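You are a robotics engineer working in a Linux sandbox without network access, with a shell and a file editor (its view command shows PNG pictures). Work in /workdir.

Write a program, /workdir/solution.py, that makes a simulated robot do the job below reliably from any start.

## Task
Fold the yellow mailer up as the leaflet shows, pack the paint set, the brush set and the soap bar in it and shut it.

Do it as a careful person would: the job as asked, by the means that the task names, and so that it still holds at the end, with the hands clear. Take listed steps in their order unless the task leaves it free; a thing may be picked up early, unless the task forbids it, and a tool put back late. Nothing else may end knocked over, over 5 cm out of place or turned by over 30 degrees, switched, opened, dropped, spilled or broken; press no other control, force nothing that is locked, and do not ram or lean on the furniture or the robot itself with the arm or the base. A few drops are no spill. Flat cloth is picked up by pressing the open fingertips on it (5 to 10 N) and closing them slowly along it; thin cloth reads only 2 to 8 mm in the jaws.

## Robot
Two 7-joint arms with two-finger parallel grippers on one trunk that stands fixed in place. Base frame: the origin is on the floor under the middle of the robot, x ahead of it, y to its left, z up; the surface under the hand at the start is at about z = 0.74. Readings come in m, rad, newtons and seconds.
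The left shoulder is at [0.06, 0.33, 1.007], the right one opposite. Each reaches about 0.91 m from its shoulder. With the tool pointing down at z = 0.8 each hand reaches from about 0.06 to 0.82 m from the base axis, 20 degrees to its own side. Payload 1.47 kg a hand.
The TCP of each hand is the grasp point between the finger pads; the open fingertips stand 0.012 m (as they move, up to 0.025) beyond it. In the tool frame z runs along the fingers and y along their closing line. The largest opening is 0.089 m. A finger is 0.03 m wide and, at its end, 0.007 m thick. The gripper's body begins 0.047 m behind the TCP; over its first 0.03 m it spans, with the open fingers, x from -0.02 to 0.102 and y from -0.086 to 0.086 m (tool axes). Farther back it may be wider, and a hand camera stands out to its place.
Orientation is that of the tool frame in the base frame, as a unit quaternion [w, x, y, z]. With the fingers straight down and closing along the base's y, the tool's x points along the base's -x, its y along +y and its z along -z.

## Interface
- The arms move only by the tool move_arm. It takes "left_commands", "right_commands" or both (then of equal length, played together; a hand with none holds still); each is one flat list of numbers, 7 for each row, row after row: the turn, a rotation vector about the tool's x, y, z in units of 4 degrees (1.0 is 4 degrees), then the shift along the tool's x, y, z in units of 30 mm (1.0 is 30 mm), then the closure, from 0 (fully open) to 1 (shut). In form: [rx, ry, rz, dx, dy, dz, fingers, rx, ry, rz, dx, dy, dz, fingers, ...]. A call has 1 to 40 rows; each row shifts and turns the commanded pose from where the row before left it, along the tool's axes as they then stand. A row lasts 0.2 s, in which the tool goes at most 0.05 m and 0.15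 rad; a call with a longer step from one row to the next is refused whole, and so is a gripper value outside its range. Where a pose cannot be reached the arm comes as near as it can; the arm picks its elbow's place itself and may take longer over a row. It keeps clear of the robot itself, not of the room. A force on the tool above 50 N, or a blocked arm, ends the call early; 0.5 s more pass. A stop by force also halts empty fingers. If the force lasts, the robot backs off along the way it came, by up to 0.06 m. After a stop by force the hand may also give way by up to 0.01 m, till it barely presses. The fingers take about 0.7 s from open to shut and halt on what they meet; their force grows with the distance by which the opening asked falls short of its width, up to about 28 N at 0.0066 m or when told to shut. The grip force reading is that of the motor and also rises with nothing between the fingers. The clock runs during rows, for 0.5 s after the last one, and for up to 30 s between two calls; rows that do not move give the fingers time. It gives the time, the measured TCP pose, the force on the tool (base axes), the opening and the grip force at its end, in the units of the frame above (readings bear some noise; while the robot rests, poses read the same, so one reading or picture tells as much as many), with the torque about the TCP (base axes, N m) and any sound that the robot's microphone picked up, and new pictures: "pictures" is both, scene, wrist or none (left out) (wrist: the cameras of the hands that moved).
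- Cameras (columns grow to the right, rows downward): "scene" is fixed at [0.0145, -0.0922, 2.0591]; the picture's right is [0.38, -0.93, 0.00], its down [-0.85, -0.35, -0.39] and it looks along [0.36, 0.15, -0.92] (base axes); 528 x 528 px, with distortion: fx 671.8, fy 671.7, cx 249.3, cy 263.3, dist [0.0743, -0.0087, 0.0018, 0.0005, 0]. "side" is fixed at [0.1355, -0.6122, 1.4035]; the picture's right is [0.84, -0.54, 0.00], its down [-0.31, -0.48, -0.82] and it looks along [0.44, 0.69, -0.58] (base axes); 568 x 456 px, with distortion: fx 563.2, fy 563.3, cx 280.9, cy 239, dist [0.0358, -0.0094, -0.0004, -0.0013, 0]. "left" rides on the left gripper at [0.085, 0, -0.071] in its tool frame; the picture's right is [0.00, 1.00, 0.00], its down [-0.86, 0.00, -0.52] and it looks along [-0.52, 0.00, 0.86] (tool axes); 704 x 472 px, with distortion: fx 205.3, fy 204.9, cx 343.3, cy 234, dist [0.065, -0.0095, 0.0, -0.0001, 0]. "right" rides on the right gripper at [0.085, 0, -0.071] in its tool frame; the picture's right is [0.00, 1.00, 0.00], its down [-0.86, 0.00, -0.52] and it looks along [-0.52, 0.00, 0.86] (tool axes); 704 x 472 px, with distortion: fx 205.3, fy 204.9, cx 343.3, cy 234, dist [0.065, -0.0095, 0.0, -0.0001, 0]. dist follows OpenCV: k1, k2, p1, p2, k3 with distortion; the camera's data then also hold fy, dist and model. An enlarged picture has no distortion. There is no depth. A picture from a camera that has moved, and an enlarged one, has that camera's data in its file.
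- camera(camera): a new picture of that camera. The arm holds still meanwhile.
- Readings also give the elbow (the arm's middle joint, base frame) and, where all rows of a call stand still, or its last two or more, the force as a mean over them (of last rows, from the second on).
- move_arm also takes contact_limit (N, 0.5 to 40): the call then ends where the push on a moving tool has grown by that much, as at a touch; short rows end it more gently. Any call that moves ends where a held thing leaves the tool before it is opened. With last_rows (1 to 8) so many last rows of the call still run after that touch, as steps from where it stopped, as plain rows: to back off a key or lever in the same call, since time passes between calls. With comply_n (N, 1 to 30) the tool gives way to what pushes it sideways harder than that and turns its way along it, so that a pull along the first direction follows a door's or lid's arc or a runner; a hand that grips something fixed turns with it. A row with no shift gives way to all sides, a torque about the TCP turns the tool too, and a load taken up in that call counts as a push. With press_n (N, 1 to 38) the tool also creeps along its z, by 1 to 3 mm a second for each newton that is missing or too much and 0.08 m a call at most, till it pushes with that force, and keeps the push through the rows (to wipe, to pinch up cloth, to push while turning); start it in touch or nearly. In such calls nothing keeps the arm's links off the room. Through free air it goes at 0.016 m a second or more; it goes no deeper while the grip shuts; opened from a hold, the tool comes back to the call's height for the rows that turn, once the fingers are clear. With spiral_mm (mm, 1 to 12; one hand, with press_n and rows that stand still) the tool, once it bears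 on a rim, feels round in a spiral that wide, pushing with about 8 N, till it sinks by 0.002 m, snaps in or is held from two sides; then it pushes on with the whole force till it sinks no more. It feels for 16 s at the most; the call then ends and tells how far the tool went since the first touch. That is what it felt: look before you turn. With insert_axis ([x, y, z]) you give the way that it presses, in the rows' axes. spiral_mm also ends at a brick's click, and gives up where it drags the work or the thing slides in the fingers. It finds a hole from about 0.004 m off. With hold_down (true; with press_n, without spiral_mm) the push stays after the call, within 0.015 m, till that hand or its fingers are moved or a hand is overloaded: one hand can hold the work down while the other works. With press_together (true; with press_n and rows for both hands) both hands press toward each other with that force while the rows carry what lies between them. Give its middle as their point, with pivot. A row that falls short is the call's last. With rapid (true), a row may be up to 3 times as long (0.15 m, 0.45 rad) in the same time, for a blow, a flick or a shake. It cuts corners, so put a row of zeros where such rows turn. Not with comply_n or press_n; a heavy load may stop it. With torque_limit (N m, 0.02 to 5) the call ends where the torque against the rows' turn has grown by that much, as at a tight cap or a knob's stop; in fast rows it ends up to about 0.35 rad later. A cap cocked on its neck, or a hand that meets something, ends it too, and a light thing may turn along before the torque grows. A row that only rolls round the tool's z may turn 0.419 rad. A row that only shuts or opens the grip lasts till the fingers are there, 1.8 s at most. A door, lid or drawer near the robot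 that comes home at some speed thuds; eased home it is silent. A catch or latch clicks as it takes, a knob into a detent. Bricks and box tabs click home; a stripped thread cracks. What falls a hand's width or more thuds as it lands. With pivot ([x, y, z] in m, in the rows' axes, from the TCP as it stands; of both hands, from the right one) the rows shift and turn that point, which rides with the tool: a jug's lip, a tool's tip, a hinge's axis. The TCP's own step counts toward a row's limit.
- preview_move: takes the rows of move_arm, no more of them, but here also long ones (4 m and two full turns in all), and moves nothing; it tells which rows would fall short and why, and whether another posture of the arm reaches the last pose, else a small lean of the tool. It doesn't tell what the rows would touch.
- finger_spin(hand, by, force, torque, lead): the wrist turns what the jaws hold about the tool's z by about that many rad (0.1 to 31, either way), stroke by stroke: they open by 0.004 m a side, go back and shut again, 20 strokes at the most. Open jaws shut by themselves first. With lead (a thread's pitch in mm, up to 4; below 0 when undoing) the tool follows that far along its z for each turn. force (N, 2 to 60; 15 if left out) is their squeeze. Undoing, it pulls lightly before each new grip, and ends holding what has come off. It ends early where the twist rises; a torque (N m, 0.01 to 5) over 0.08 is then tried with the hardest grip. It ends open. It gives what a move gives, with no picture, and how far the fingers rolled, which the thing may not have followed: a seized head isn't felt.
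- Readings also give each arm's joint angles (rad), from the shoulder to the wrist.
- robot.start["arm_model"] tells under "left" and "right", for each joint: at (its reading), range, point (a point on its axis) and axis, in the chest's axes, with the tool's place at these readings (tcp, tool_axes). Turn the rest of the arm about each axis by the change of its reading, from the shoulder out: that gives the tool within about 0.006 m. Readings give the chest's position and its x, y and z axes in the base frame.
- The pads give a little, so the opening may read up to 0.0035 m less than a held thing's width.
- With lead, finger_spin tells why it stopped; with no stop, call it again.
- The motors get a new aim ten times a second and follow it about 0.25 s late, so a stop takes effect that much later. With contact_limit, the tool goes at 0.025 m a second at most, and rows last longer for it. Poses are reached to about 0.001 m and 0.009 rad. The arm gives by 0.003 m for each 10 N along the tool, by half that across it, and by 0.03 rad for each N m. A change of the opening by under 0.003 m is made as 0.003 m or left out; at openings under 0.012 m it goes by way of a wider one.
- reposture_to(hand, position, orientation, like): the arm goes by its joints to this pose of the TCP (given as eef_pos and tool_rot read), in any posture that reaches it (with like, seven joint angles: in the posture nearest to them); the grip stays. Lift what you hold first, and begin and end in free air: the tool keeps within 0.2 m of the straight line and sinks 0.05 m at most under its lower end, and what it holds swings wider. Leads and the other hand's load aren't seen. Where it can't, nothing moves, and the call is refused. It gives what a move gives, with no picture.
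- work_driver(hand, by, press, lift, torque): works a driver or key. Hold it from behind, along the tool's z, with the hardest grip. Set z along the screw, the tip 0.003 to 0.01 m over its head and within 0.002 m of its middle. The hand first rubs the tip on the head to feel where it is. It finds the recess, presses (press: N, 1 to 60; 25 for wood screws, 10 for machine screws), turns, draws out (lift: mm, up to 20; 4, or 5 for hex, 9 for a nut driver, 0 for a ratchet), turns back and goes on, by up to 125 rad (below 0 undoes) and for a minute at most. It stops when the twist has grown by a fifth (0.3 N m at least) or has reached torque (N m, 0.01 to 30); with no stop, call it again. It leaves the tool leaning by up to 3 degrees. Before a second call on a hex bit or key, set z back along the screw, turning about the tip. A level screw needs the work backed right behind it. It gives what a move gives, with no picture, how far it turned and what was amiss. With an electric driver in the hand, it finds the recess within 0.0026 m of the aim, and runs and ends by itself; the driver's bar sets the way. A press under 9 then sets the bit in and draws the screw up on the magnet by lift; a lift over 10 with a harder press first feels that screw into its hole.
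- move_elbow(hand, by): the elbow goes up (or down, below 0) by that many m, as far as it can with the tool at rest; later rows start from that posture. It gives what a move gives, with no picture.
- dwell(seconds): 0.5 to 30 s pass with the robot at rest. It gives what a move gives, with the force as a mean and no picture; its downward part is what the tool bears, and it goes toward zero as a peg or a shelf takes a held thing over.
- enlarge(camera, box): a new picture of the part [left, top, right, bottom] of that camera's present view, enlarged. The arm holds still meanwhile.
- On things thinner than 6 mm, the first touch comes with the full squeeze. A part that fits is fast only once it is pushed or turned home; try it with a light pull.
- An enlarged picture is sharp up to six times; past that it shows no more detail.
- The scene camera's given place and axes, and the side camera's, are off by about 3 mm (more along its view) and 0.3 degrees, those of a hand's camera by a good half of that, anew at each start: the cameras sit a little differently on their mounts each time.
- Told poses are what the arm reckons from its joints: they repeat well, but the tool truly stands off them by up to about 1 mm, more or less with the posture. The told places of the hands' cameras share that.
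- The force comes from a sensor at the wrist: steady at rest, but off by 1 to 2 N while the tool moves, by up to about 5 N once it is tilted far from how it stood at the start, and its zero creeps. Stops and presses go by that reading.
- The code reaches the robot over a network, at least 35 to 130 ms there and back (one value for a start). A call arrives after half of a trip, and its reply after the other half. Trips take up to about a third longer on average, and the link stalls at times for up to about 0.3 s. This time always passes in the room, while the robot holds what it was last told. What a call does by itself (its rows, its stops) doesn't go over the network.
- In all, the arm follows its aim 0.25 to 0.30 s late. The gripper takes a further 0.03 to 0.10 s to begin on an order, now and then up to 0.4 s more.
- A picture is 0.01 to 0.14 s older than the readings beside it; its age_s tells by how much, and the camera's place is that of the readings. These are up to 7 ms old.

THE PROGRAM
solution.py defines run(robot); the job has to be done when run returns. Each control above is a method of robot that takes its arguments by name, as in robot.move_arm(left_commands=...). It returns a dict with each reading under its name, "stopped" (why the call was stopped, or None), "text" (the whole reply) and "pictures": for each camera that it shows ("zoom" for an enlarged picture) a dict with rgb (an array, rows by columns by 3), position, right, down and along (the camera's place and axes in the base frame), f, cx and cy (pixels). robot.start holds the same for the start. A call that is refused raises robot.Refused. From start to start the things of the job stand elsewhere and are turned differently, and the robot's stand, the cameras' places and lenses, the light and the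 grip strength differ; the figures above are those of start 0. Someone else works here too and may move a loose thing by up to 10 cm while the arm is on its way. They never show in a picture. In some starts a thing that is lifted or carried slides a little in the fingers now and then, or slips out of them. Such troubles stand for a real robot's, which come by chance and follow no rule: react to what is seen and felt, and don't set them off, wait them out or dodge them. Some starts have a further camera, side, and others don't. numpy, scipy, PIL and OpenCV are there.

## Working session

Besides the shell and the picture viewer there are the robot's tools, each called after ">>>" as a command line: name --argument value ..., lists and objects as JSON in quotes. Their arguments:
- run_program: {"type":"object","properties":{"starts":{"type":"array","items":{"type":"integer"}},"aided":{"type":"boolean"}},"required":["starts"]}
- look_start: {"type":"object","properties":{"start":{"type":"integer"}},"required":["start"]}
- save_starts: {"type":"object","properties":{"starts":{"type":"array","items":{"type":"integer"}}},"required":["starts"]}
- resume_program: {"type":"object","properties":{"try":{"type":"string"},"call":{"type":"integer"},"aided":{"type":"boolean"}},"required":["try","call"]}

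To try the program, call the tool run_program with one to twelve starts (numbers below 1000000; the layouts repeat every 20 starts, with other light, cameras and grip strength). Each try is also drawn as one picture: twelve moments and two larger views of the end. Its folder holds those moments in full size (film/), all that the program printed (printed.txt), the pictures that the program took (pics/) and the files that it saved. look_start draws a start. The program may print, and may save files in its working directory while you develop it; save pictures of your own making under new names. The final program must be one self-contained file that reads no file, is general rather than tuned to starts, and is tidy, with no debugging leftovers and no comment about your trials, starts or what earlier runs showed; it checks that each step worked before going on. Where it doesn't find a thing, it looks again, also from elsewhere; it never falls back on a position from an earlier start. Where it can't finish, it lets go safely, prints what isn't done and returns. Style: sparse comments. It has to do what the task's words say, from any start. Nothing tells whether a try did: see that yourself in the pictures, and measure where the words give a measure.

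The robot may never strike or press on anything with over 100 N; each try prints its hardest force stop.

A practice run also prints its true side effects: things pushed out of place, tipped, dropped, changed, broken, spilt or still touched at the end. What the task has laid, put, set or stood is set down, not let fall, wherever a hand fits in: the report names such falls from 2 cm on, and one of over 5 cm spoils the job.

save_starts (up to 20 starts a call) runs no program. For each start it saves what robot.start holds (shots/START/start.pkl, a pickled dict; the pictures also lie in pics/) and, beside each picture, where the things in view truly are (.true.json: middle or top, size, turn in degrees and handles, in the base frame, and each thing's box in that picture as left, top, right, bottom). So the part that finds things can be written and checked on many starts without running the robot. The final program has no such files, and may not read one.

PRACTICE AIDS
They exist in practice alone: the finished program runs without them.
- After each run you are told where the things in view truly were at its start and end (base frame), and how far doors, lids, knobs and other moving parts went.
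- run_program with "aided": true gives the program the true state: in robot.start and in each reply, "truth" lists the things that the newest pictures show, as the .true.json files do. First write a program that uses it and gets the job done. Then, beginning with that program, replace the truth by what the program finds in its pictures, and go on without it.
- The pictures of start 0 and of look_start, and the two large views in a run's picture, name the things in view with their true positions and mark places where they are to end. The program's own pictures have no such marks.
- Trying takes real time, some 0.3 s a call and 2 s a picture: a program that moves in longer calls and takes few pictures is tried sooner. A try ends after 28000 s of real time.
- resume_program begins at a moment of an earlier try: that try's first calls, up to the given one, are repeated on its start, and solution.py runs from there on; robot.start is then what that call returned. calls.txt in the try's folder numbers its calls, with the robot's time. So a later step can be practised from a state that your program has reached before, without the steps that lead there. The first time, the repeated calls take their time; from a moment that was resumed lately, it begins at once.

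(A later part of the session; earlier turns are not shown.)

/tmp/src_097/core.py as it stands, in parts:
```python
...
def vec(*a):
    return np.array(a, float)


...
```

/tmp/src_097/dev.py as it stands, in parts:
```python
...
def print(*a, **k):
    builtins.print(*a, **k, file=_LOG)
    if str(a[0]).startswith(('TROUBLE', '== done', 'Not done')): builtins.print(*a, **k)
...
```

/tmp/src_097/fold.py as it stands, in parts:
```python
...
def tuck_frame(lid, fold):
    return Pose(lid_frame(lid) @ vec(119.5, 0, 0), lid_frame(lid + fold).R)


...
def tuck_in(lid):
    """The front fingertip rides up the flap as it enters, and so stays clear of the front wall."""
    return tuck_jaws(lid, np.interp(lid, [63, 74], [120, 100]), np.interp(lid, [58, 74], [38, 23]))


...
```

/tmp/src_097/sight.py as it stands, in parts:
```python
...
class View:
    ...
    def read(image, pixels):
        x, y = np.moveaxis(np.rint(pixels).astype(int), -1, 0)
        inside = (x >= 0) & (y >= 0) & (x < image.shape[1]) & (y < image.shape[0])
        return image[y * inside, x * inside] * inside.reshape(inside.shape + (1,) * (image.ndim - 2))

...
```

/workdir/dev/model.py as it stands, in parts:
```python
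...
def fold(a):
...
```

```bash
cd /workdir; for s in 111 106 100; do sed -n '/^== 10/,$p' runs/097_start$s/log.txt | cut -c1-260; echo; done
```

```text
== 10 ('fold_wings', ()) #383 t706 58:38
  look #388 0.90 [522.1  -2.2   0.5] err [ 0.1 -0.2  0.5]  lt:93/90 ri:86/90 ro:90/96 rt:93
 #393 l q [ 1.02  0.24 -0.15  2.57 -2.13  1.05  2.94]
 #393 r q [ 1.62  0.33 -0.76  2.56 -2.14  0.9   3.05]
 #395 l q [ 1.02  0.25 -0.14  2.57 -2.13  1.06  2.94]
 #395 r q [ 1.62  0.34 -0.76  2.56 -2.13  0.9   3.05]
 #396 l q [ 1.08  0.13 -0.08  2.68 -2.    1.11  2.9 ]
 #396 r q [ 1.71  0.16 -0.72  2.69 -2.01  1.02  2.94]
 #398 reposture left [ 0.1 -0.3 -0.5  2.3  0.4  1.4  1.1]
 #400 reposture right [ 0.1 -0.3 -0.5  2.3  0.4  1.4  1.1]
  look #403 0.92 [526.1   0.3   0.7] err [ 1.1  2.3 -0.3]  li:86/90 lw:86 lt:93/90 ri:86/90 rw:86 ro:90/96 rt:93
== 11 ('shut_lid', ()) #403 t769 00:05
  look #407 0.84 [525.8  -0.5   0.8] err [ 0.8  1.5 -0.2]  lw:86 lid:36/39 ri:86/90 rw:86 ro:90/96 rt:93
 #412 t780 r [ 526.7 -104.6   61.6] e[ 5.  -0.3 11.6] a0.7 F[-0.6 -2.  16. ] g89.3 
 #413 t781 r [ 526.1 -104.6   61.2] e[ 5.6 -0.3 12.6] a0.9 F[-0.2 -2.  18.6] g89.6 
   crease #418 l [-47.3  60.  127.4] g3.2 F[-1.1 -0.2 -0.2]
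   crease #420 l [-77.8  60.3  93.3] g2.9 F[-0.8 -0.5 -0.3]
   crease #422 l [-52.3  60.1 148.5] g3.2 F[ 0.2  0.  -1.2]
  look #428 0.86 [526.   -0.6   0.1] err [ 0.   0.4 -0.9]  lid:43 ri:86/90 ro:90/96 rt:93 tuck:50
   down #430 l [-28.9  48.4 137.3] g64.8 F[ 0.1 -0.5 -0.2]
   tuck #431 l [-16.7  47.7 121.9] g39.2 F[-3.  -0.8  2.2]
 #432 t840 l [491.7  46.9  94.9] e[ 4.3 -0.2 12.3] a1.5 F[-0.9  4.1 17.3] g43.6 
   in #432 l [-34.3  47.6  94.9] g43.6 F[-0.9  4.1 17.3]
   shut #433 l [-40.4  47.2  83.7] g78.1 F[16.4  2.1 26.5]
 #435 t865 l [463.4  47.6  96. ] e[0.1 0.2 0. ] a0.2 F[ 0.4 -0.5 -0.5] g65.2 stopped in row 2 (left hand): the held thing left the tool; the commanded pose is now the measured one
   pressed again #436 r [  -6.5 -102.3   56.8] g89.6 F[-5.1 -2.  17.5]
  look #443 0.95 [516.3   4.5   6.6] err [ 0.3  1.5 -0.4]  li:86/90 lt:93/90 ri:86/90 ro:90/96 rt:93
== done 443 mishaps ['#291 stopped in row 32 (left hand): the held thing left']

== 10 ('fold_wings', ()) #470 t841 01:12
  look #475 0.96 [521.3   0.    0.5] err [-0.7 -1.  -0.5]  lt:93/90 ri:86/90 rt:93
 #480 l q [ 1.43  0.28 -0.56  2.56 -2.11  0.96  2.99]
 #480 r q [ 1.43  0.28 -0.56  2.57 -2.15  0.95  3.  ]
 #482 l q [ 1.43  0.28 -0.55  2.56 -2.1   0.96  2.99]
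 #482 r q [ 1.43  0.28 -0.56  2.57 -2.14  0.96  3.  ]
 #483 l q [ 1.5   0.14 -0.49  2.68 -1.97  1.06  2.91]
 #483 r q [ 1.5   0.13 -0.5   2.69 -2.02  1.05  2.92]
 #485 reposture left [ 0.1 -0.3 -0.5  2.3  0.4  1.4  1.1]
 #487 reposture right [ 0.1 -0.3 -0.5  2.3  0.4  1.4  1.1]
  look #490 0.94 [523.7   0.1   0.5] err [-1.3  1.1  0.5]  li:86/90 lw:86/90 lt:93/90 ri:86/90 rw:86 rt:93
== 11 ('shut_lid', ()) #490 t904 02:39
  look #494 0.96 [523.3  -0.    0.4] err [-1.7  1.   0.4]  lw:86/90 lid:36 ri:86/90 rw:86 rt:93
 #500 t915 r [ 522.2 -104.4   60.3] e[ 5.3 -0.5 11.9] a1.0 F[-0.9 -1.9 18.1] g89.6 
   crease #505 l [-46.8  60.  127.6] g3.1 F[-1.7 -1.7  0.1]
   crease #507 l [-77.3  59.9  93.9] g2.8 F[-4.2 -1.6  1.7]
   crease #509 l [-51.7  59.9 149. ] g3.1 F[-1.4 -1.3  0.2]
  look #515 0.90 [523.3   0.5   0.1] err [-1.7  0.5 -0.9]  lid:42 ri:86/90 rt:93 tuck:51
   down #517 l [-29.6  47.6 137.3] g64.8 F[-0.5 -0.2  0.6]
   tuck #518 l [-16.5  47.9 122.1] g37.5 F[-4.6  0.7  2.1]
 #519 t974 l [487.8  47.9  94.7] e[ 3.2 -0.4 12.1] a1.5 F[-3.6  5.1 17.7] g43.7 
   in #519 l [-35.4  47.4  94.7] g43.7 F[-3.6  5.1 17.7]
   shut #520 l [-54.7  48.2  62.5] g67.6 F[0.3 3.5 9.1]
  look #528 0.91 [522.6   1.    1.3] err [-2.4  1.   0.3]  li:86/90 lt:93/90 ri:86/90 rt:93
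shut lid: the lid doesn't stay shut
  MISHAP #528 l [399.7 369.5 265.4] g88.0 F[-1.6 -1.2  0.2] [ 0.  -0.3 -0.5  2.3  0.4  1.4  1.1] r [ 400.3 -369.9  265. ] g88.7 F[-1.1  0.   0.5] [ 0.1 -0.3 -0.5  2.3  0.4  1.4  1.1]
   truly li:86 lt:93 ri:86 rt:93 soap bar [515. -49.  12.] paint set [525.  19.  12.] brush set [509.   0.  29.]
  look #536 0.92 [523.9   1.2   0.9] err [-1.1  1.2 -0.1]  li:86/90 lt:93/90 ri:86/90 rt:93
  look #540 0.95 [523.2   0.6   1. ] err [-1.8  0.6 -0. ]  lid:70 ri:86/90 rt:93 tuck:48/53
 #545 t1026 r [ 524.2 -103.    61. ] e[ 5.4  0.2 10.7] a0.8 F[-0.4 -1.3 16.3] g89.6 
 #546 t1027 r [ 523.7 -102.9   60.9] e[ 6.   0.3 12. ] a1.0 F[-0.4 -1.1 18.1] g89.6 
   lifted #550 l [-54.6  59.4 158.5] g3.1 F[-0.5 -2.  -1.5]
  look #556 0.93 [521.3   1.5   1.8] err [-0.7  0.5 -0.2]  back:90/93 lw:86 lid:38/34 ri:86/90 rw:86 rt:93 tuck:53
   crease #561 l [-48.   60.1 128. ] g3.1 F[-3.5  0.6  0.8]
   crease #563 l [-77.9  59.2  94.1] g2.8 F[-2.  -2.3  0.2]
   crease #565 l [-52.7  59.7 148.7] g3.1 F[-1.7 -1.4 -0.1]
  look #571 0.91 [519.4   3.1   3. ] err [-1.6  0.1 -1. ]  lid:43/39 ri:86/90 rt:93 tuck:52
   down #573 l [-29.3  47.8 136.4] g64.5 F[-0.9 -0.5  0.1]
   tuck #574 l [-16.9  47.5 122. ] g38.7 F[-4.1  0.   0.5]
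   in #575 l [-39.5  47.5  82.7] g40.0 F[-0.9 -0.1 -0.3]
   shut #576 l [-57.9  47.4  58.2] g66.3 F[-1.  -0.1  2.3]
 #580 t1136 r [ 518.1 -116.7   85.7] e[ 0.3 -0.8 -1.2] a0.2 F[-0.7  0.1 -0.1] g88.7 stopped in row 2 (right hand): the held thing left the tool; the commanded pose is now the measured one
  look #585 0.94 [520.3   4.5   3.5] err [-0.7  1.5  0.5]  li:86/90 lt:93/90 ri:86/90 rt:93
== done 585 mishaps ["#528 the lid doesn't stay shut"]

== 10 ('fold_wings', ()) #366 t692 58:21
  look #371 0.93 [523.2  -0.6   0.5] err [ 2.2 -0.6  0.5]  li:86/90 lt:93/90 ri:86/90 rt:93
 #376 l q [ 1.45  0.3  -0.58  2.55 -2.11  0.95  3.  ]
 #376 r q [ 1.4   0.29 -0.54  2.56 -2.15  0.96  3.  ]
 #378 l q [ 1.45  0.3  -0.58  2.55 -2.11  0.95  3.  ]
 #378 r q [ 1.4   0.28 -0.54  2.57 -2.15  0.96  3.  ]
 #379 l q [ 1.52  0.15 -0.52  2.67 -1.98  1.05  2.92]
 #379 r q [ 1.47  0.14 -0.48  2.68 -2.01  1.05  2.91]
 #381 reposture left [ 0.1 -0.3 -0.5  2.3  0.4  1.4  1.1]
 #383 reposture right [ 0.1 -0.3 -0.5  2.3  0.4  1.4  1.1]
  look #386 0.89 [525.8  -1.5   0.1] err [ 0.8 -1.5  0.1]  li:86/90 lw:87 lt:93/90 ri:86/90 rw:87 rt:93
== 11 ('shut_lid', ()) #386 t755 59:45
  look #390 0.84 [524.8  -1.    0.4] err [-0.2 -1.   0.4]  lw:87 lid:37 ri:86/90 rw:87 rt:93
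 #395 t766 r [ 525.7 -104.7   61. ] e[ 5.2  0.2 11.3] a0.8 F[-0.6 -1.  16.6] g89.3 
 #396 t767 r [ 524.5 -104.9   60.7] e[ 5.2 -0.  12.3] a1.0 F[ 0.7 -0.8 19.1] g89.6 
   crease #401 l [-47.5  60.1 127.3] g3.2 F[-0.5 -0.3  0.3]
   crease #403 l [-77.5  60.2  93.4] g2.9 F[-0.5 -0.1  1.5]
   crease #405 l [-52.2  60.1 148.6] g3.2 F[ 1.2 -0.4  0. ]
  look #411 0.81 [525.1  -1.1  -0.2] err [ 0.1 -2.1 -0.2]  lid:42 ri:86/90 rt:93 tuck:50
   down #413 l [-29.   48.5 136.4] g64.1 F[-0.1  0.   0.3]
   tuck #414 l [-16.8  48.9 121.5] g39.2 F[-3.2 -0.4  2.7]
   in #415 l [-39.5  48.1  83.2] g40.3 F[-0.7 -0.3  3.2]
   shut #416 l [-56.9  48.8  57.1] g66.2 F[1.2 0.  3.1]
  look #424 0.93 [527.2  -1.2   0.6] err [ 1.2 -2.2 -0.4]  li:86/90 lt:93 ri:86/90 rt:93
== done 424 mishaps []
```

```bash
cd /workdir; for s in $(seq 100 111); do echo -n "$s: "; sed -n '/^== 5/,/^== 7/p' runs/097_start$s/log.txt | awk '/ low #/{match($0,/front:[0-9.]+/); f=substr($0,RSTART+6,RLENGTH-6); if(RSTART==0)f="90"; match($0,/(rt|lt):[0-9.]+ /); printf " low f%s", f} / half #/{match($0,/front:[0-9.]+/); f=substr($0,RSTART+6,RLENGTH-6); printf " half f%s", f} /swept/{printf " s"} /SOUND/{printf " CLICK"} /^== /{printf " |"} /stuck|stopped in/{printf " stop"}'; echo; done
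```

```text
100:  | half f81.8 low f90.0 CLICK s s | half f88.3 low f88.3 CLICK s s stop |
101:  | half f83.1 low f91.2 CLICK s s | half f88.3 low f88.3 CLICK s s stop |
102:  | half f82.7 low f90.0 CLICK s s | half f88.4 low f88.4 CLICK s s stop |
103:  | half f83.1 low f90.1 CLICK s s | half f88.3 low f88.3 CLICK s s stop |
104:  | half f low f90.2 CLICK s s | half f88.2 low f88.2 CLICK s s |
105:  | half f83.1 low f90.8 CLICK s s | half f88.2 low f88.2 CLICK s s stop |
106:  | half f82.0 low f89.5 CLICK s s | half f88.2 low f88.2 CLICK s s stop |
107:  | half f83.9 low f90.8 CLICK s s | half f88.4 low f88.4 CLICK s s stop |
108:  | half f low f89.3 CLICK s s | half f88.3 low f88.3 CLICK s s stop |
109:  | half f83.7 low f90.9 CLICK s s | half f88.3 low f88.3 CLICK s s stop |
110:  | half f82.6 low f89.1 CLICK s s | half f88.2 low f88.2 CLICK s s stop |
111:  | stop half f83.6 low f89.4 CLICK s s | half f88.3 low f88.3 CLICK s s stop |
```

View /workdir/runs/097_start111/film.png

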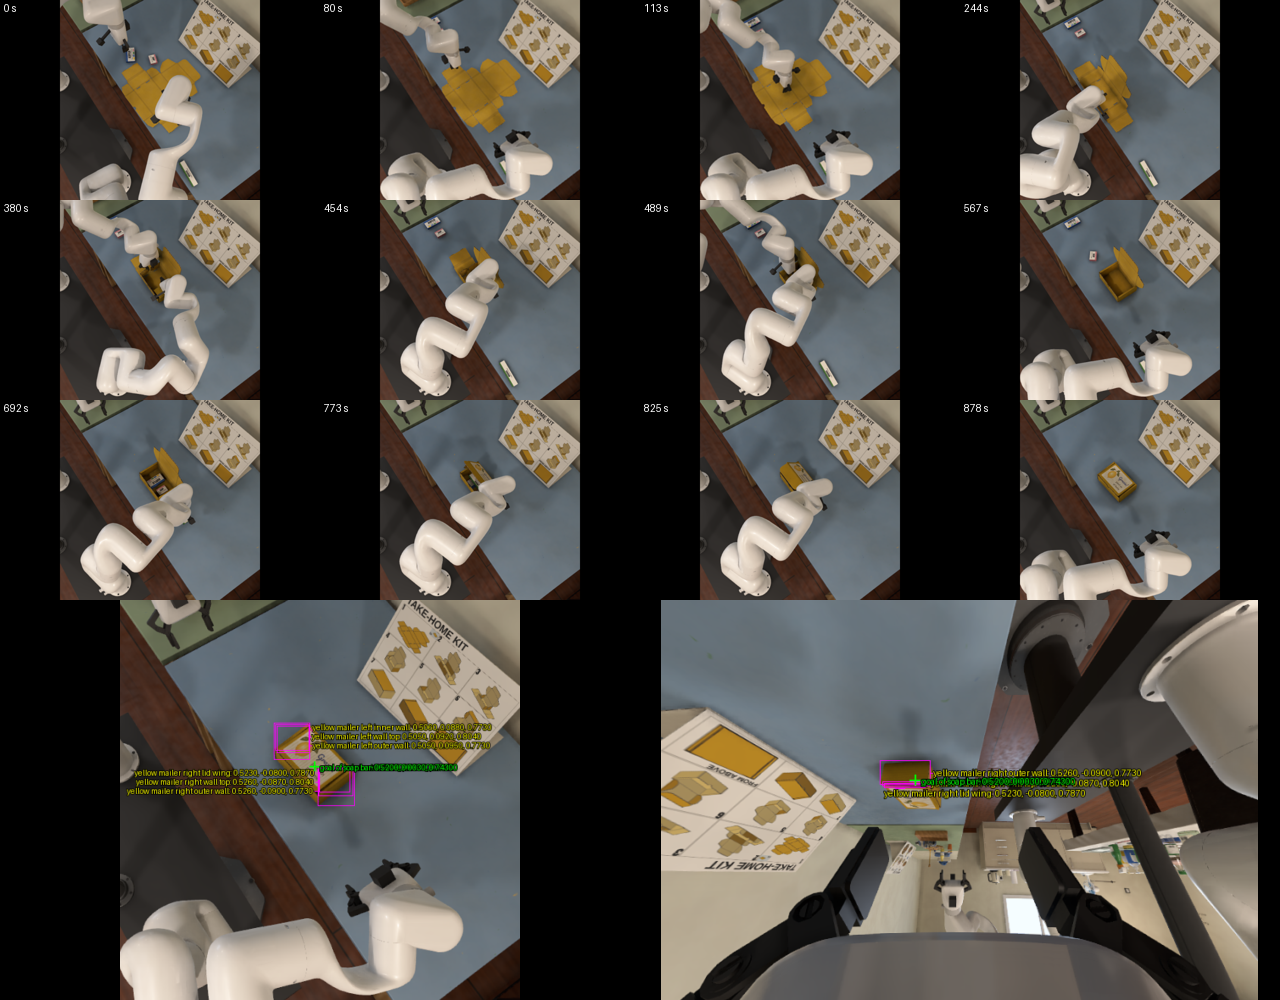

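```bash
cd /workdir; python3 dev/calls.py 097:111 403 450; echo; python3 dev/calls.py 097:106 490 545; ls runs/097_start111/pics | grep png | tail -9; ls runs/097_start111/film; python3 - <<'E'
import pickle,numpy as np
for r,n in (('111',443),('111',428),('106',528),('106',540),('106',515),('100',424),('100',411)):
    d=pickle.load(open(f'/workdir/runs/097_start{r}/look_{n}.pkl','rb')); print(r,n,d['truth'],{k:round(v,1) for k,v in d['now'].items()})
exec(open('src/core.py').read()+open('src/fold.py').read())
np.set_printoptions(precision=1,suppress=True)
for a in range(44,76,2):
    f=np.interp(a,[63,74],[120,100]); p=tuck_in(a)
    print(a, p.p, round(p.gap,1), 'front finger', p.p+p.R[:,1]*p.gap/2*np.sign(-p.R[0,1]), 'tuck tip', tuck_frame(a,f-5)@vec(57,0,0), 'crease', tuck_frame(a,f).p)
E
```

```text
 3.4 LOOK 437_scene
408@773: 1.2 1.8 1.3 1.2 1.1 1.1 2.9 1.4 1.7 4.7 12.6d 2.7 6.6d 2.6 1.6d 1.5 1.3 4.5 LOOK 459_scene
429@825: 6.4 2.3 3.3 3.1 2.7 20.5d 1.5 1.1 0.8 6.5 1.1 3.0 LOOK 475_scene

 3.4 LOOK 525_scene
495@908: 1.1 1.8 1.2 1.2 1.0 1.0 3.4 1.4 1.6 4.6 12.6d 2.6 6.6d 2.6 1.6d 1.2 1.2 4.4 LOOK 547_scene
516@959: 6.4 2.2 3.2 3.0 2.7 20.5d 1.0 6.5 1.0 3.6 LOOK 560_scene
532@1011: 1.2 1.2 LOOK 568_scene
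537@1014: 5.3 LOOK 572_scene
541@1019: 1.1 1.8 1.2 1.3 1.0
437_scene.png
438_left.png
439_right.png
459_scene.png
460_left.png
461_right.png
475_scene.png
476_left.png
477_right.png
00_0s.png
01_80s.png
02_113s.png
03_244s.png
04_380s.png
05_454s.png
06_489s.png
07_567s.png
08_692s.png
09_773s.png
10_825s.png
11_878s.png
111 443 (array([516.,   3.,   0.]), np.float64(7.0)) {'left top': 93.0, 'right top': 93.0, 'left front ear': 89.5, 'left wing': 88.8, 'right front ear': 89.5, 'left outer': 89.6, 'left inner': 86.4, 'right wing': 88.8, 'right outer': 89.6, 'left back ear': 89.6, 'right inner': 86.4}
111 428 (array([526.,  -1.,   0.]), np.float64(1.0)) {'right top': 93.0, 'right wing': 87.6, 'right outer': 89.6, 'right inner': 86.4, 'right front ear': 89.5, 'right back ear': 89.6, 'lid': 42.9, 'front': 89.5, 'back': 90.3, 'tuck': 50.4, 'left wing': 87.6}
106 528 (array([525.,   0.,   0.]), np.float64(1.0)) {'right top': 92.8, 'left top': 93.1, 'right wing': 88.5, 'left wing': 88.5, 'right front ear': 89.5, 'left front ear': 89.6, 'right outer': 89.6, 'left outer': 89.6, 'right inner': 86.5, 'left inner': 86.2, 'left back ear': 89.6}
106 540 (array([525.,   0.,   0.]), np.float64(1.0)) {'right top': 92.8, 'right wing': 88.5, 'right outer': 89.6, 'right inner': 86.5, 'right back ear': 89.6, 'right front ear': 89.5, 'lid': 69.9, 'tuck': 48.4, 'back': 91.2, 'front': 90.7, 'left wing': 88.5}
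106 515 (array([525.,   0.,   0.]), np.float64(1.0)) {'right top': 92.8, 'right wing': 87.5, 'right outer': 89.6, 'right inner': 86.5, 'right front ear': 89.5, 'right back ear': 89.6, 'lid': 41.6, 'front': 89.5, 'back': 90.7, 'tuck': 51.1, 'left wing': 87.5}
100 424 (array([526.,   1.,   0.]), np.float64(1.0)) {'left top': 93.0, 'right top': 93.0, 'left front ear': 89.5, 'right front ear': 89.5, 'left outer': 89.6, 'right outer': 89.6, 'left wing': 89.0, 'left inner': 86.3, 'right wing': 89.0, 'right inner': 86.4, 'left back ear': 89.6}
100 411 (array([525.,   1.,   0.]), np.float64(0.0)) {'right top': 93.0, 'right wing': 87.6, 'right outer': 89.6, 'right inner': 86.4, 'right front ear': 89.5, 'right back ear': 89.6, 'lid': 42.4, 'front': 89.5, 'back': 90.6, 'tuck': 50.5, 'left wing': 87.6}
44 [-15.3  48.  120.6] 38.2 front finger [-33.2  48.  114.1] tuck tip [-41.9   0.   97. ] crease [-21.5   0.  150.3]
46 [-17.2  48.  117.9] 38.2 front finger [-34.9  48.  110.8] tuck tip [-43.    0.   93.4] crease [-24.5   0.  147.3]
48 [-19.   48.  115.1] 38.2 front finger [-36.5  48.  107.4] tuck tip [-44.    0.   89.8] crease [-27.3   0.  144.3]
50 [-20.7  48.  112.2] 38.2 front finger [-37.9  48.  103.9] tuck tip [-44.8   0.   86.1] crease [-30.    0.  141.1]
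52 [-22.4  48.  109.3] 38.2 front finger [-39.2  48.  100.4] tuck tip [-45.5   0.   82.3] crease [-32.7   0.  137.9]
54 [-23.9  48.  106.4] 38.2 front finger [-40.4  48.   96.9] tuck tip [-46.1   0.   78.6] crease [-35.2   0.  134.5]
56 [-25.3  48.  103.4] 38.2 front finger [-41.5  48.   93.3] tuck tip [-46.5   0.   74.8] crease [-37.6   0.  131.1]
58 [-26.6  48.  100.3] 38.2 front finger [-42.5  48.   89.7] tuck tip [-46.8   0.   71.1] crease [-39.8   0.  127.6]
60 [-27.8  48.   98.2] 37.1 front finger [-43.3  48.   87.9] tuck tip [-47.    0.   67.3] crease [-42.    0.  124.1]
62 [-29.  48.  96.] 36.1 front finger [-44.1  48.   86.1] tuck tip [-47.    0.   63.5] crease [-44.    0.  120.4]
64 [-30.6  48.   93.7] 36.1 front finger [-46.   48.   84.3] tuck tip [-48.7   0.   59.8] crease [-45.9   0.  116.7]
66 [-32.6  48.   91.4] 36.9 front finger [-48.7  48.   82.4] tuck tip [-52.1   0.   56.1] crease [-47.7   0.  112.9]
68 [-34.4  48.   89.1] 37.6 front finger [-51.1  48.   80.5] tuck tip [-55.3   0.   52.4] crease [-49.3   0.  109.1]
70 [-36.1  48.   86.7] 38.2 front finger [-53.4  48.   78.5] tuck tip [-58.5   0.   48.7] crease [-50.8   0.  105.2]
72 [-37.6  48.   84.3] 38.7 front finger [-55.3  48.   76.5] tuck tip [-61.4   0.   45. ] crease [-52.2   0.  101.2]
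74 [-38.9  48.   81.9] 39.1 front finger [-57.1  48.   74.5] tuck tip [-64.2   0.   41.3] crease [-53.4   0.   97.2]
```

```bash
cd /workdir; sed -n 1,135p src/sight.py
```

```text
ITEMS = {"soap bar": (56, 40, 18), "paint set": (92, 52, 18), "brush set": (128, 30, 16)}
CAMERAS = ("scene", "left", "right")


def blank():
    """Each panel's parent and outline on the flat blank; the first edge is its crease."""
    mirrored = lambda points, i, k: [(i * u, k * v) for u, v in points]
    whole = lambda half: mirrored(half[:1], 1, -1) + half + mirrored(half[:0:-1], 1, -1)
    panels = {
        "floor": (None, whole([(-61.5, 93), (61.5, 93)])),
        "front": ("floor", whole([(-61.5, 90.3), (-124.5, 90.3), (-124.5, 11), (-116.5, 8), (-113.5, 1)])),
        "back": ("floor", whole([(61.5, 90.3), (124.5, 90.3)])),
        "lid": ("back", whole([(124.5, 82.7), (244, 82.7)])),
        "tuck": ("lid", whole([(244, 77.2), (281, 77.2), (295, 71.3), (301, 57.2)])),
    }
    ear = [(65, 90.3), (122, 90.3), (120, 122), (106.5, 147), (65, 147)]
    wing = [(128, 82.7), (238, 82.7), (218.5, 135.5), (178, 135.5), (163, 126), (141, 107), (130.5, 92)]
    for hand, k in SIDE.items():
        panels[hand + " front ear"] = "front", mirrored(ear, -1, k)
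        panels[hand + " back ear"] = "back", mirrored(ear, 1, k)
        panels[hand + " outer"] = "floor", mirrored([(-62.8, 93), (62.8, 93), (62.8, 156), (-62.8, 156)], 1, k)
        panels[hand + " top"] = hand + " outer", mirrored([(-60, 156), (60, 156), (60, 163), (-60, 163)], 1, k)
        panels[hand + " inner"] = hand + " top", mirrored([(-58.5, 163), (58.5, 163), (55.5, 225), (-55.5, 225)], 1, k)
        panels[hand + " wing"] = "lid", mirrored(wing, 1, k)
    return {name: (parent, np.array([(u, v, 0) for u, v in outline])) for name, (parent, outline) in panels.items()}


class Mailer:
    """The hinged card as a model: where its rims are, and which of them stand against the background."""

    def __init__(self):
        self.panels = blank()
        self.chart = np.full((1000, 1000), -1, np.int16)
        rims = []
        for i, (_, outline) in enumerate(self.panels.values()):
            cv2.fillPoly(self.chart, [np.rint(outline[:, 1::-1] * 2 + (500, 300)).astype(np.int32)], i)
            for a, b in zip(outline, np.roll(outline, -1, 0)):
                count = int(np.linalg.norm(b - a) / 5) + 1
                rims += [(i, *(a + (b - a) * (j + 0.5) / count + Z * z), *unit(b - a)) for j in range(count) for z in (0, CARD)]
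        rims = np.array(rims)
        self.owner, self.points, self.tangents = rims[:, 0].astype(int), rims[:, 1:4], rims[:, 4:]

    def frames(self, box, folds):
        frames = {None: box}
        for name, (parent, outline) in self.panels.items():
            along, off = unit(outline[1] - outline[0]), outline.mean(0) - outline[0]
            axis = np.cross(off - along * (off @ along), Z)
            frames[name] = frames[parent] @ about(outline[0] + Z * CARD / 2, axis, folds.get(name, 0))
        return list(frames.values())[1:]

    def rims(self, frames):
        R, p = np.array([f.R for f in frames])[self.owner], np.array([f.p for f in frames])[self.owner]
        return np.einsum("nij,nj->ni", R, self.points) + p, np.einsum("nij,nj->ni", R, self.tangents)

    def faces(self, folds):
        """Points spread over the card, in the mailer's frame."""
        cells = self.chart[::56, 24::56]
        return np.vstack([frame @ np.pad(np.argwhere(cells == i) * 28.0 - (150, 238), ((0, 0), (0, 1)))
                          for i, frame in enumerate(self.frames(flat(0, 0, 0), folds))])

    def covers(self, frames, eye, points):
        hit = np.zeros(len(points), bool)
        for i, frame in enumerate(frames):
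            start, ray = frame.inverse() @ eye, (points - eye) @ frame.R
            for z in (0, CARD):
                far = (z - start[2]) / (ray[:, 2] + 1e-9)
                cell = np.clip((start[:2] + ray[:, :2] * far[:, None]) * 2 + (300.5, 500.5), 0, 999).astype(int)
                hit |= (self.chart[cell[:, 0], cell[:, 1]] == i) & (far > 0)
        return hit

    def skyline(self, frames, eye):
        """The rim points on the silhouette, each with its outward direction."""
        points, tangents = self.rims(frames)
        out = np.cross(tangents, points - eye)
        out /= np.linalg.norm(out, axis=1, keepdims=True) + 1e-9
        ahead, behind = (self.covers(frames, eye, points + out * k) for k in (0.9, -0.9))
        chosen = np.flatnonzero(ahead != behind)
        return chosen, np.where(ahead[chosen, None], -out[chosen], out[chosen])


def filled(mask):
    mask = cv2.morphologyEx(mask, cv2.MORPH_CLOSE, np.ones((3, 3)))
    return cv2.drawContours(mask, cv2.findContours(mask, cv2.RETR_EXTERNAL, cv2.CHAIN_APPROX_NONE)[0], -1, 1, -1)


class View:
    """A picture, sorted by colour, with its camera's place."""

    def __init__(self, name, picture):
        self.name, self.picture = name, picture
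        self.drift = np.zeros(6)
        self.rgb = cv2.GaussianBlur(picture["rgb"].astype(np.float32), (0, 0), 0.7) + 8

    def sort(self, cloth):
        """Colours are judged against that of the table."""
        r, g, b = np.log(self.rgb / cloth).astype(np.float32).transpose(2, 0, 1)
        light = (r + g + b) / 3
        glare = self.rgb.min(2) > 250
        self.table = (np.abs(b - r) < 0.17) & (np.abs(g - (r + b) / 2) < 0.07) & (light > -0.85) & ~glare
        self.card = (g - b > 0.5) & (r > g)
        self.marks = {"soap bar": (r - g > 0.4) & (g - b < 0.2), "paint set": b - r > 0.45, "brush set": (g - r > 0.1) & (g - b > 0.3)}
        self.label = (light > 0.05) & (r - b > 0.15) & ~self.card | glare
        # In the mailer's shade only the hues are left to go by.
        self.pale = (r - b > 0.2) & (g - b > 0.04) & (g - b < 0.5) & (r - g < 0.36) & (light > -0.9) | glare
        self.stripes = {**self.marks, "paint set": b - r > 0.27}
        marked = np.any(list(self.marks.values()), 0) | glare
        printed = (self.label | marked).astype(np.uint8)
        other = (~self.table & ~self.card).astype(np.uint8)
        sharp, blurred = filled(printed), filled(cv2.dilate(printed, np.ones((3, 3))) & other)
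        strict = filled(printed & (marked | (r - b > 0.24)))
        self.things = (sharp, sharp), (sharp, sharp | other), (blurred, blurred | other), (strict, strict)
        solid = cv2.morphologyEx(((g - b > 0.85) & (r > g)).astype(np.uint8), cv2.MORPH_OPEN, np.ones((3, 3)))
        _, parts, stats, _ = cv2.connectedComponentsWithStats(solid)
        solid = (solid > 0) & (stats[parts, 4] > 150)
        contours = cv2.findContours(self.card.astype(np.uint8), cv2.RETR_LIST, cv2.CHAIN_APPROX_NONE)[0]
        at = np.vstack([np.zeros((0, 1, 2), int), *contours])[::2, 0]
        soft = cv2.GaussianBlur(self.card.astype(np.float32), (0, 0), 1.5)
        out = -np.column_stack([cv2.Sobel(soft, -1, *d)[at[:, 1], at[:, 0]] for d in ((1, 0), (0, 1))])
        out /= np.linalg.norm(out, axis=1, keepdims=True) + 1e-9
        good = self.read(solid, at - 2.5 * out) & self.read(self.table, at + 3.5 * out) & self.read(self.table, at + 6 * out)
        self.edges, self.outward = (at + 0.15 * out)[good], out[good]

    @staticmethod
    def read(image, pixels):
        x, y = np.moveaxis(np.rint(pixels).astype(int), -1, 0)
        inside = (x >= 0) & (y >= 0) & (x < image.shape[1]) & (y < image.shape[0])
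        return image[y * inside, x * inside] * inside.reshape(inside.shape + (1,) * (image.ndim - 2))

    def pose(self):
        axes = np.column_stack([self.picture[k] for k in ("right", "down", "along")])
        told = Pose((self.picture["position"] - TABLE) * 1e3, axes)
        return told @ Pose(self.drift[:3], Rotation.from_rotvec(np.radians(self.drift[3:])).as_matrix())
```

```bash
cd /workdir; python3 - <<'E'
import glob,json,numpy as np
from PIL import Image, ImageDraw
fs=[f'runs/097_start111/pics/{n}.png' for n in('475_scene','476_left','477_right')]+[f'runs/097_start106/pics/{n}.png' for n in('560_scene','561_left','562_right')]+sorted(glob.glob('runs/097_start100/pics/*.png'))[-3:]
S=400;R=140;P=np.array([.52,0,.78]);W=Image.new('RGB',(S*3,S*3))
for k,f in enumerate(fs):
    j=json.load(open(f[:-3]+'json')); q=P-j['position']; x,y,z=(q@j[n] for n in('right','down','along'))
    u,v,h=j['cx']+j['f']*x/z,j['cy']+j['f']*y/z,j['f']*R/1e3/z
    im=Image.open(f).convert('RGB').crop((u-h,v-h,u+h,v+h)).resize((S,S),Image.LANCZOS)
    if 'scene' not in f: im=im.rotate(180)
    ImageDraw.Draw(im).text((4,4),f[5:],fill='red'); W.paste(im,(k%3*S,k//3*S))
W.save('/tmp/a.png')
E
```

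```text
(no output)
```

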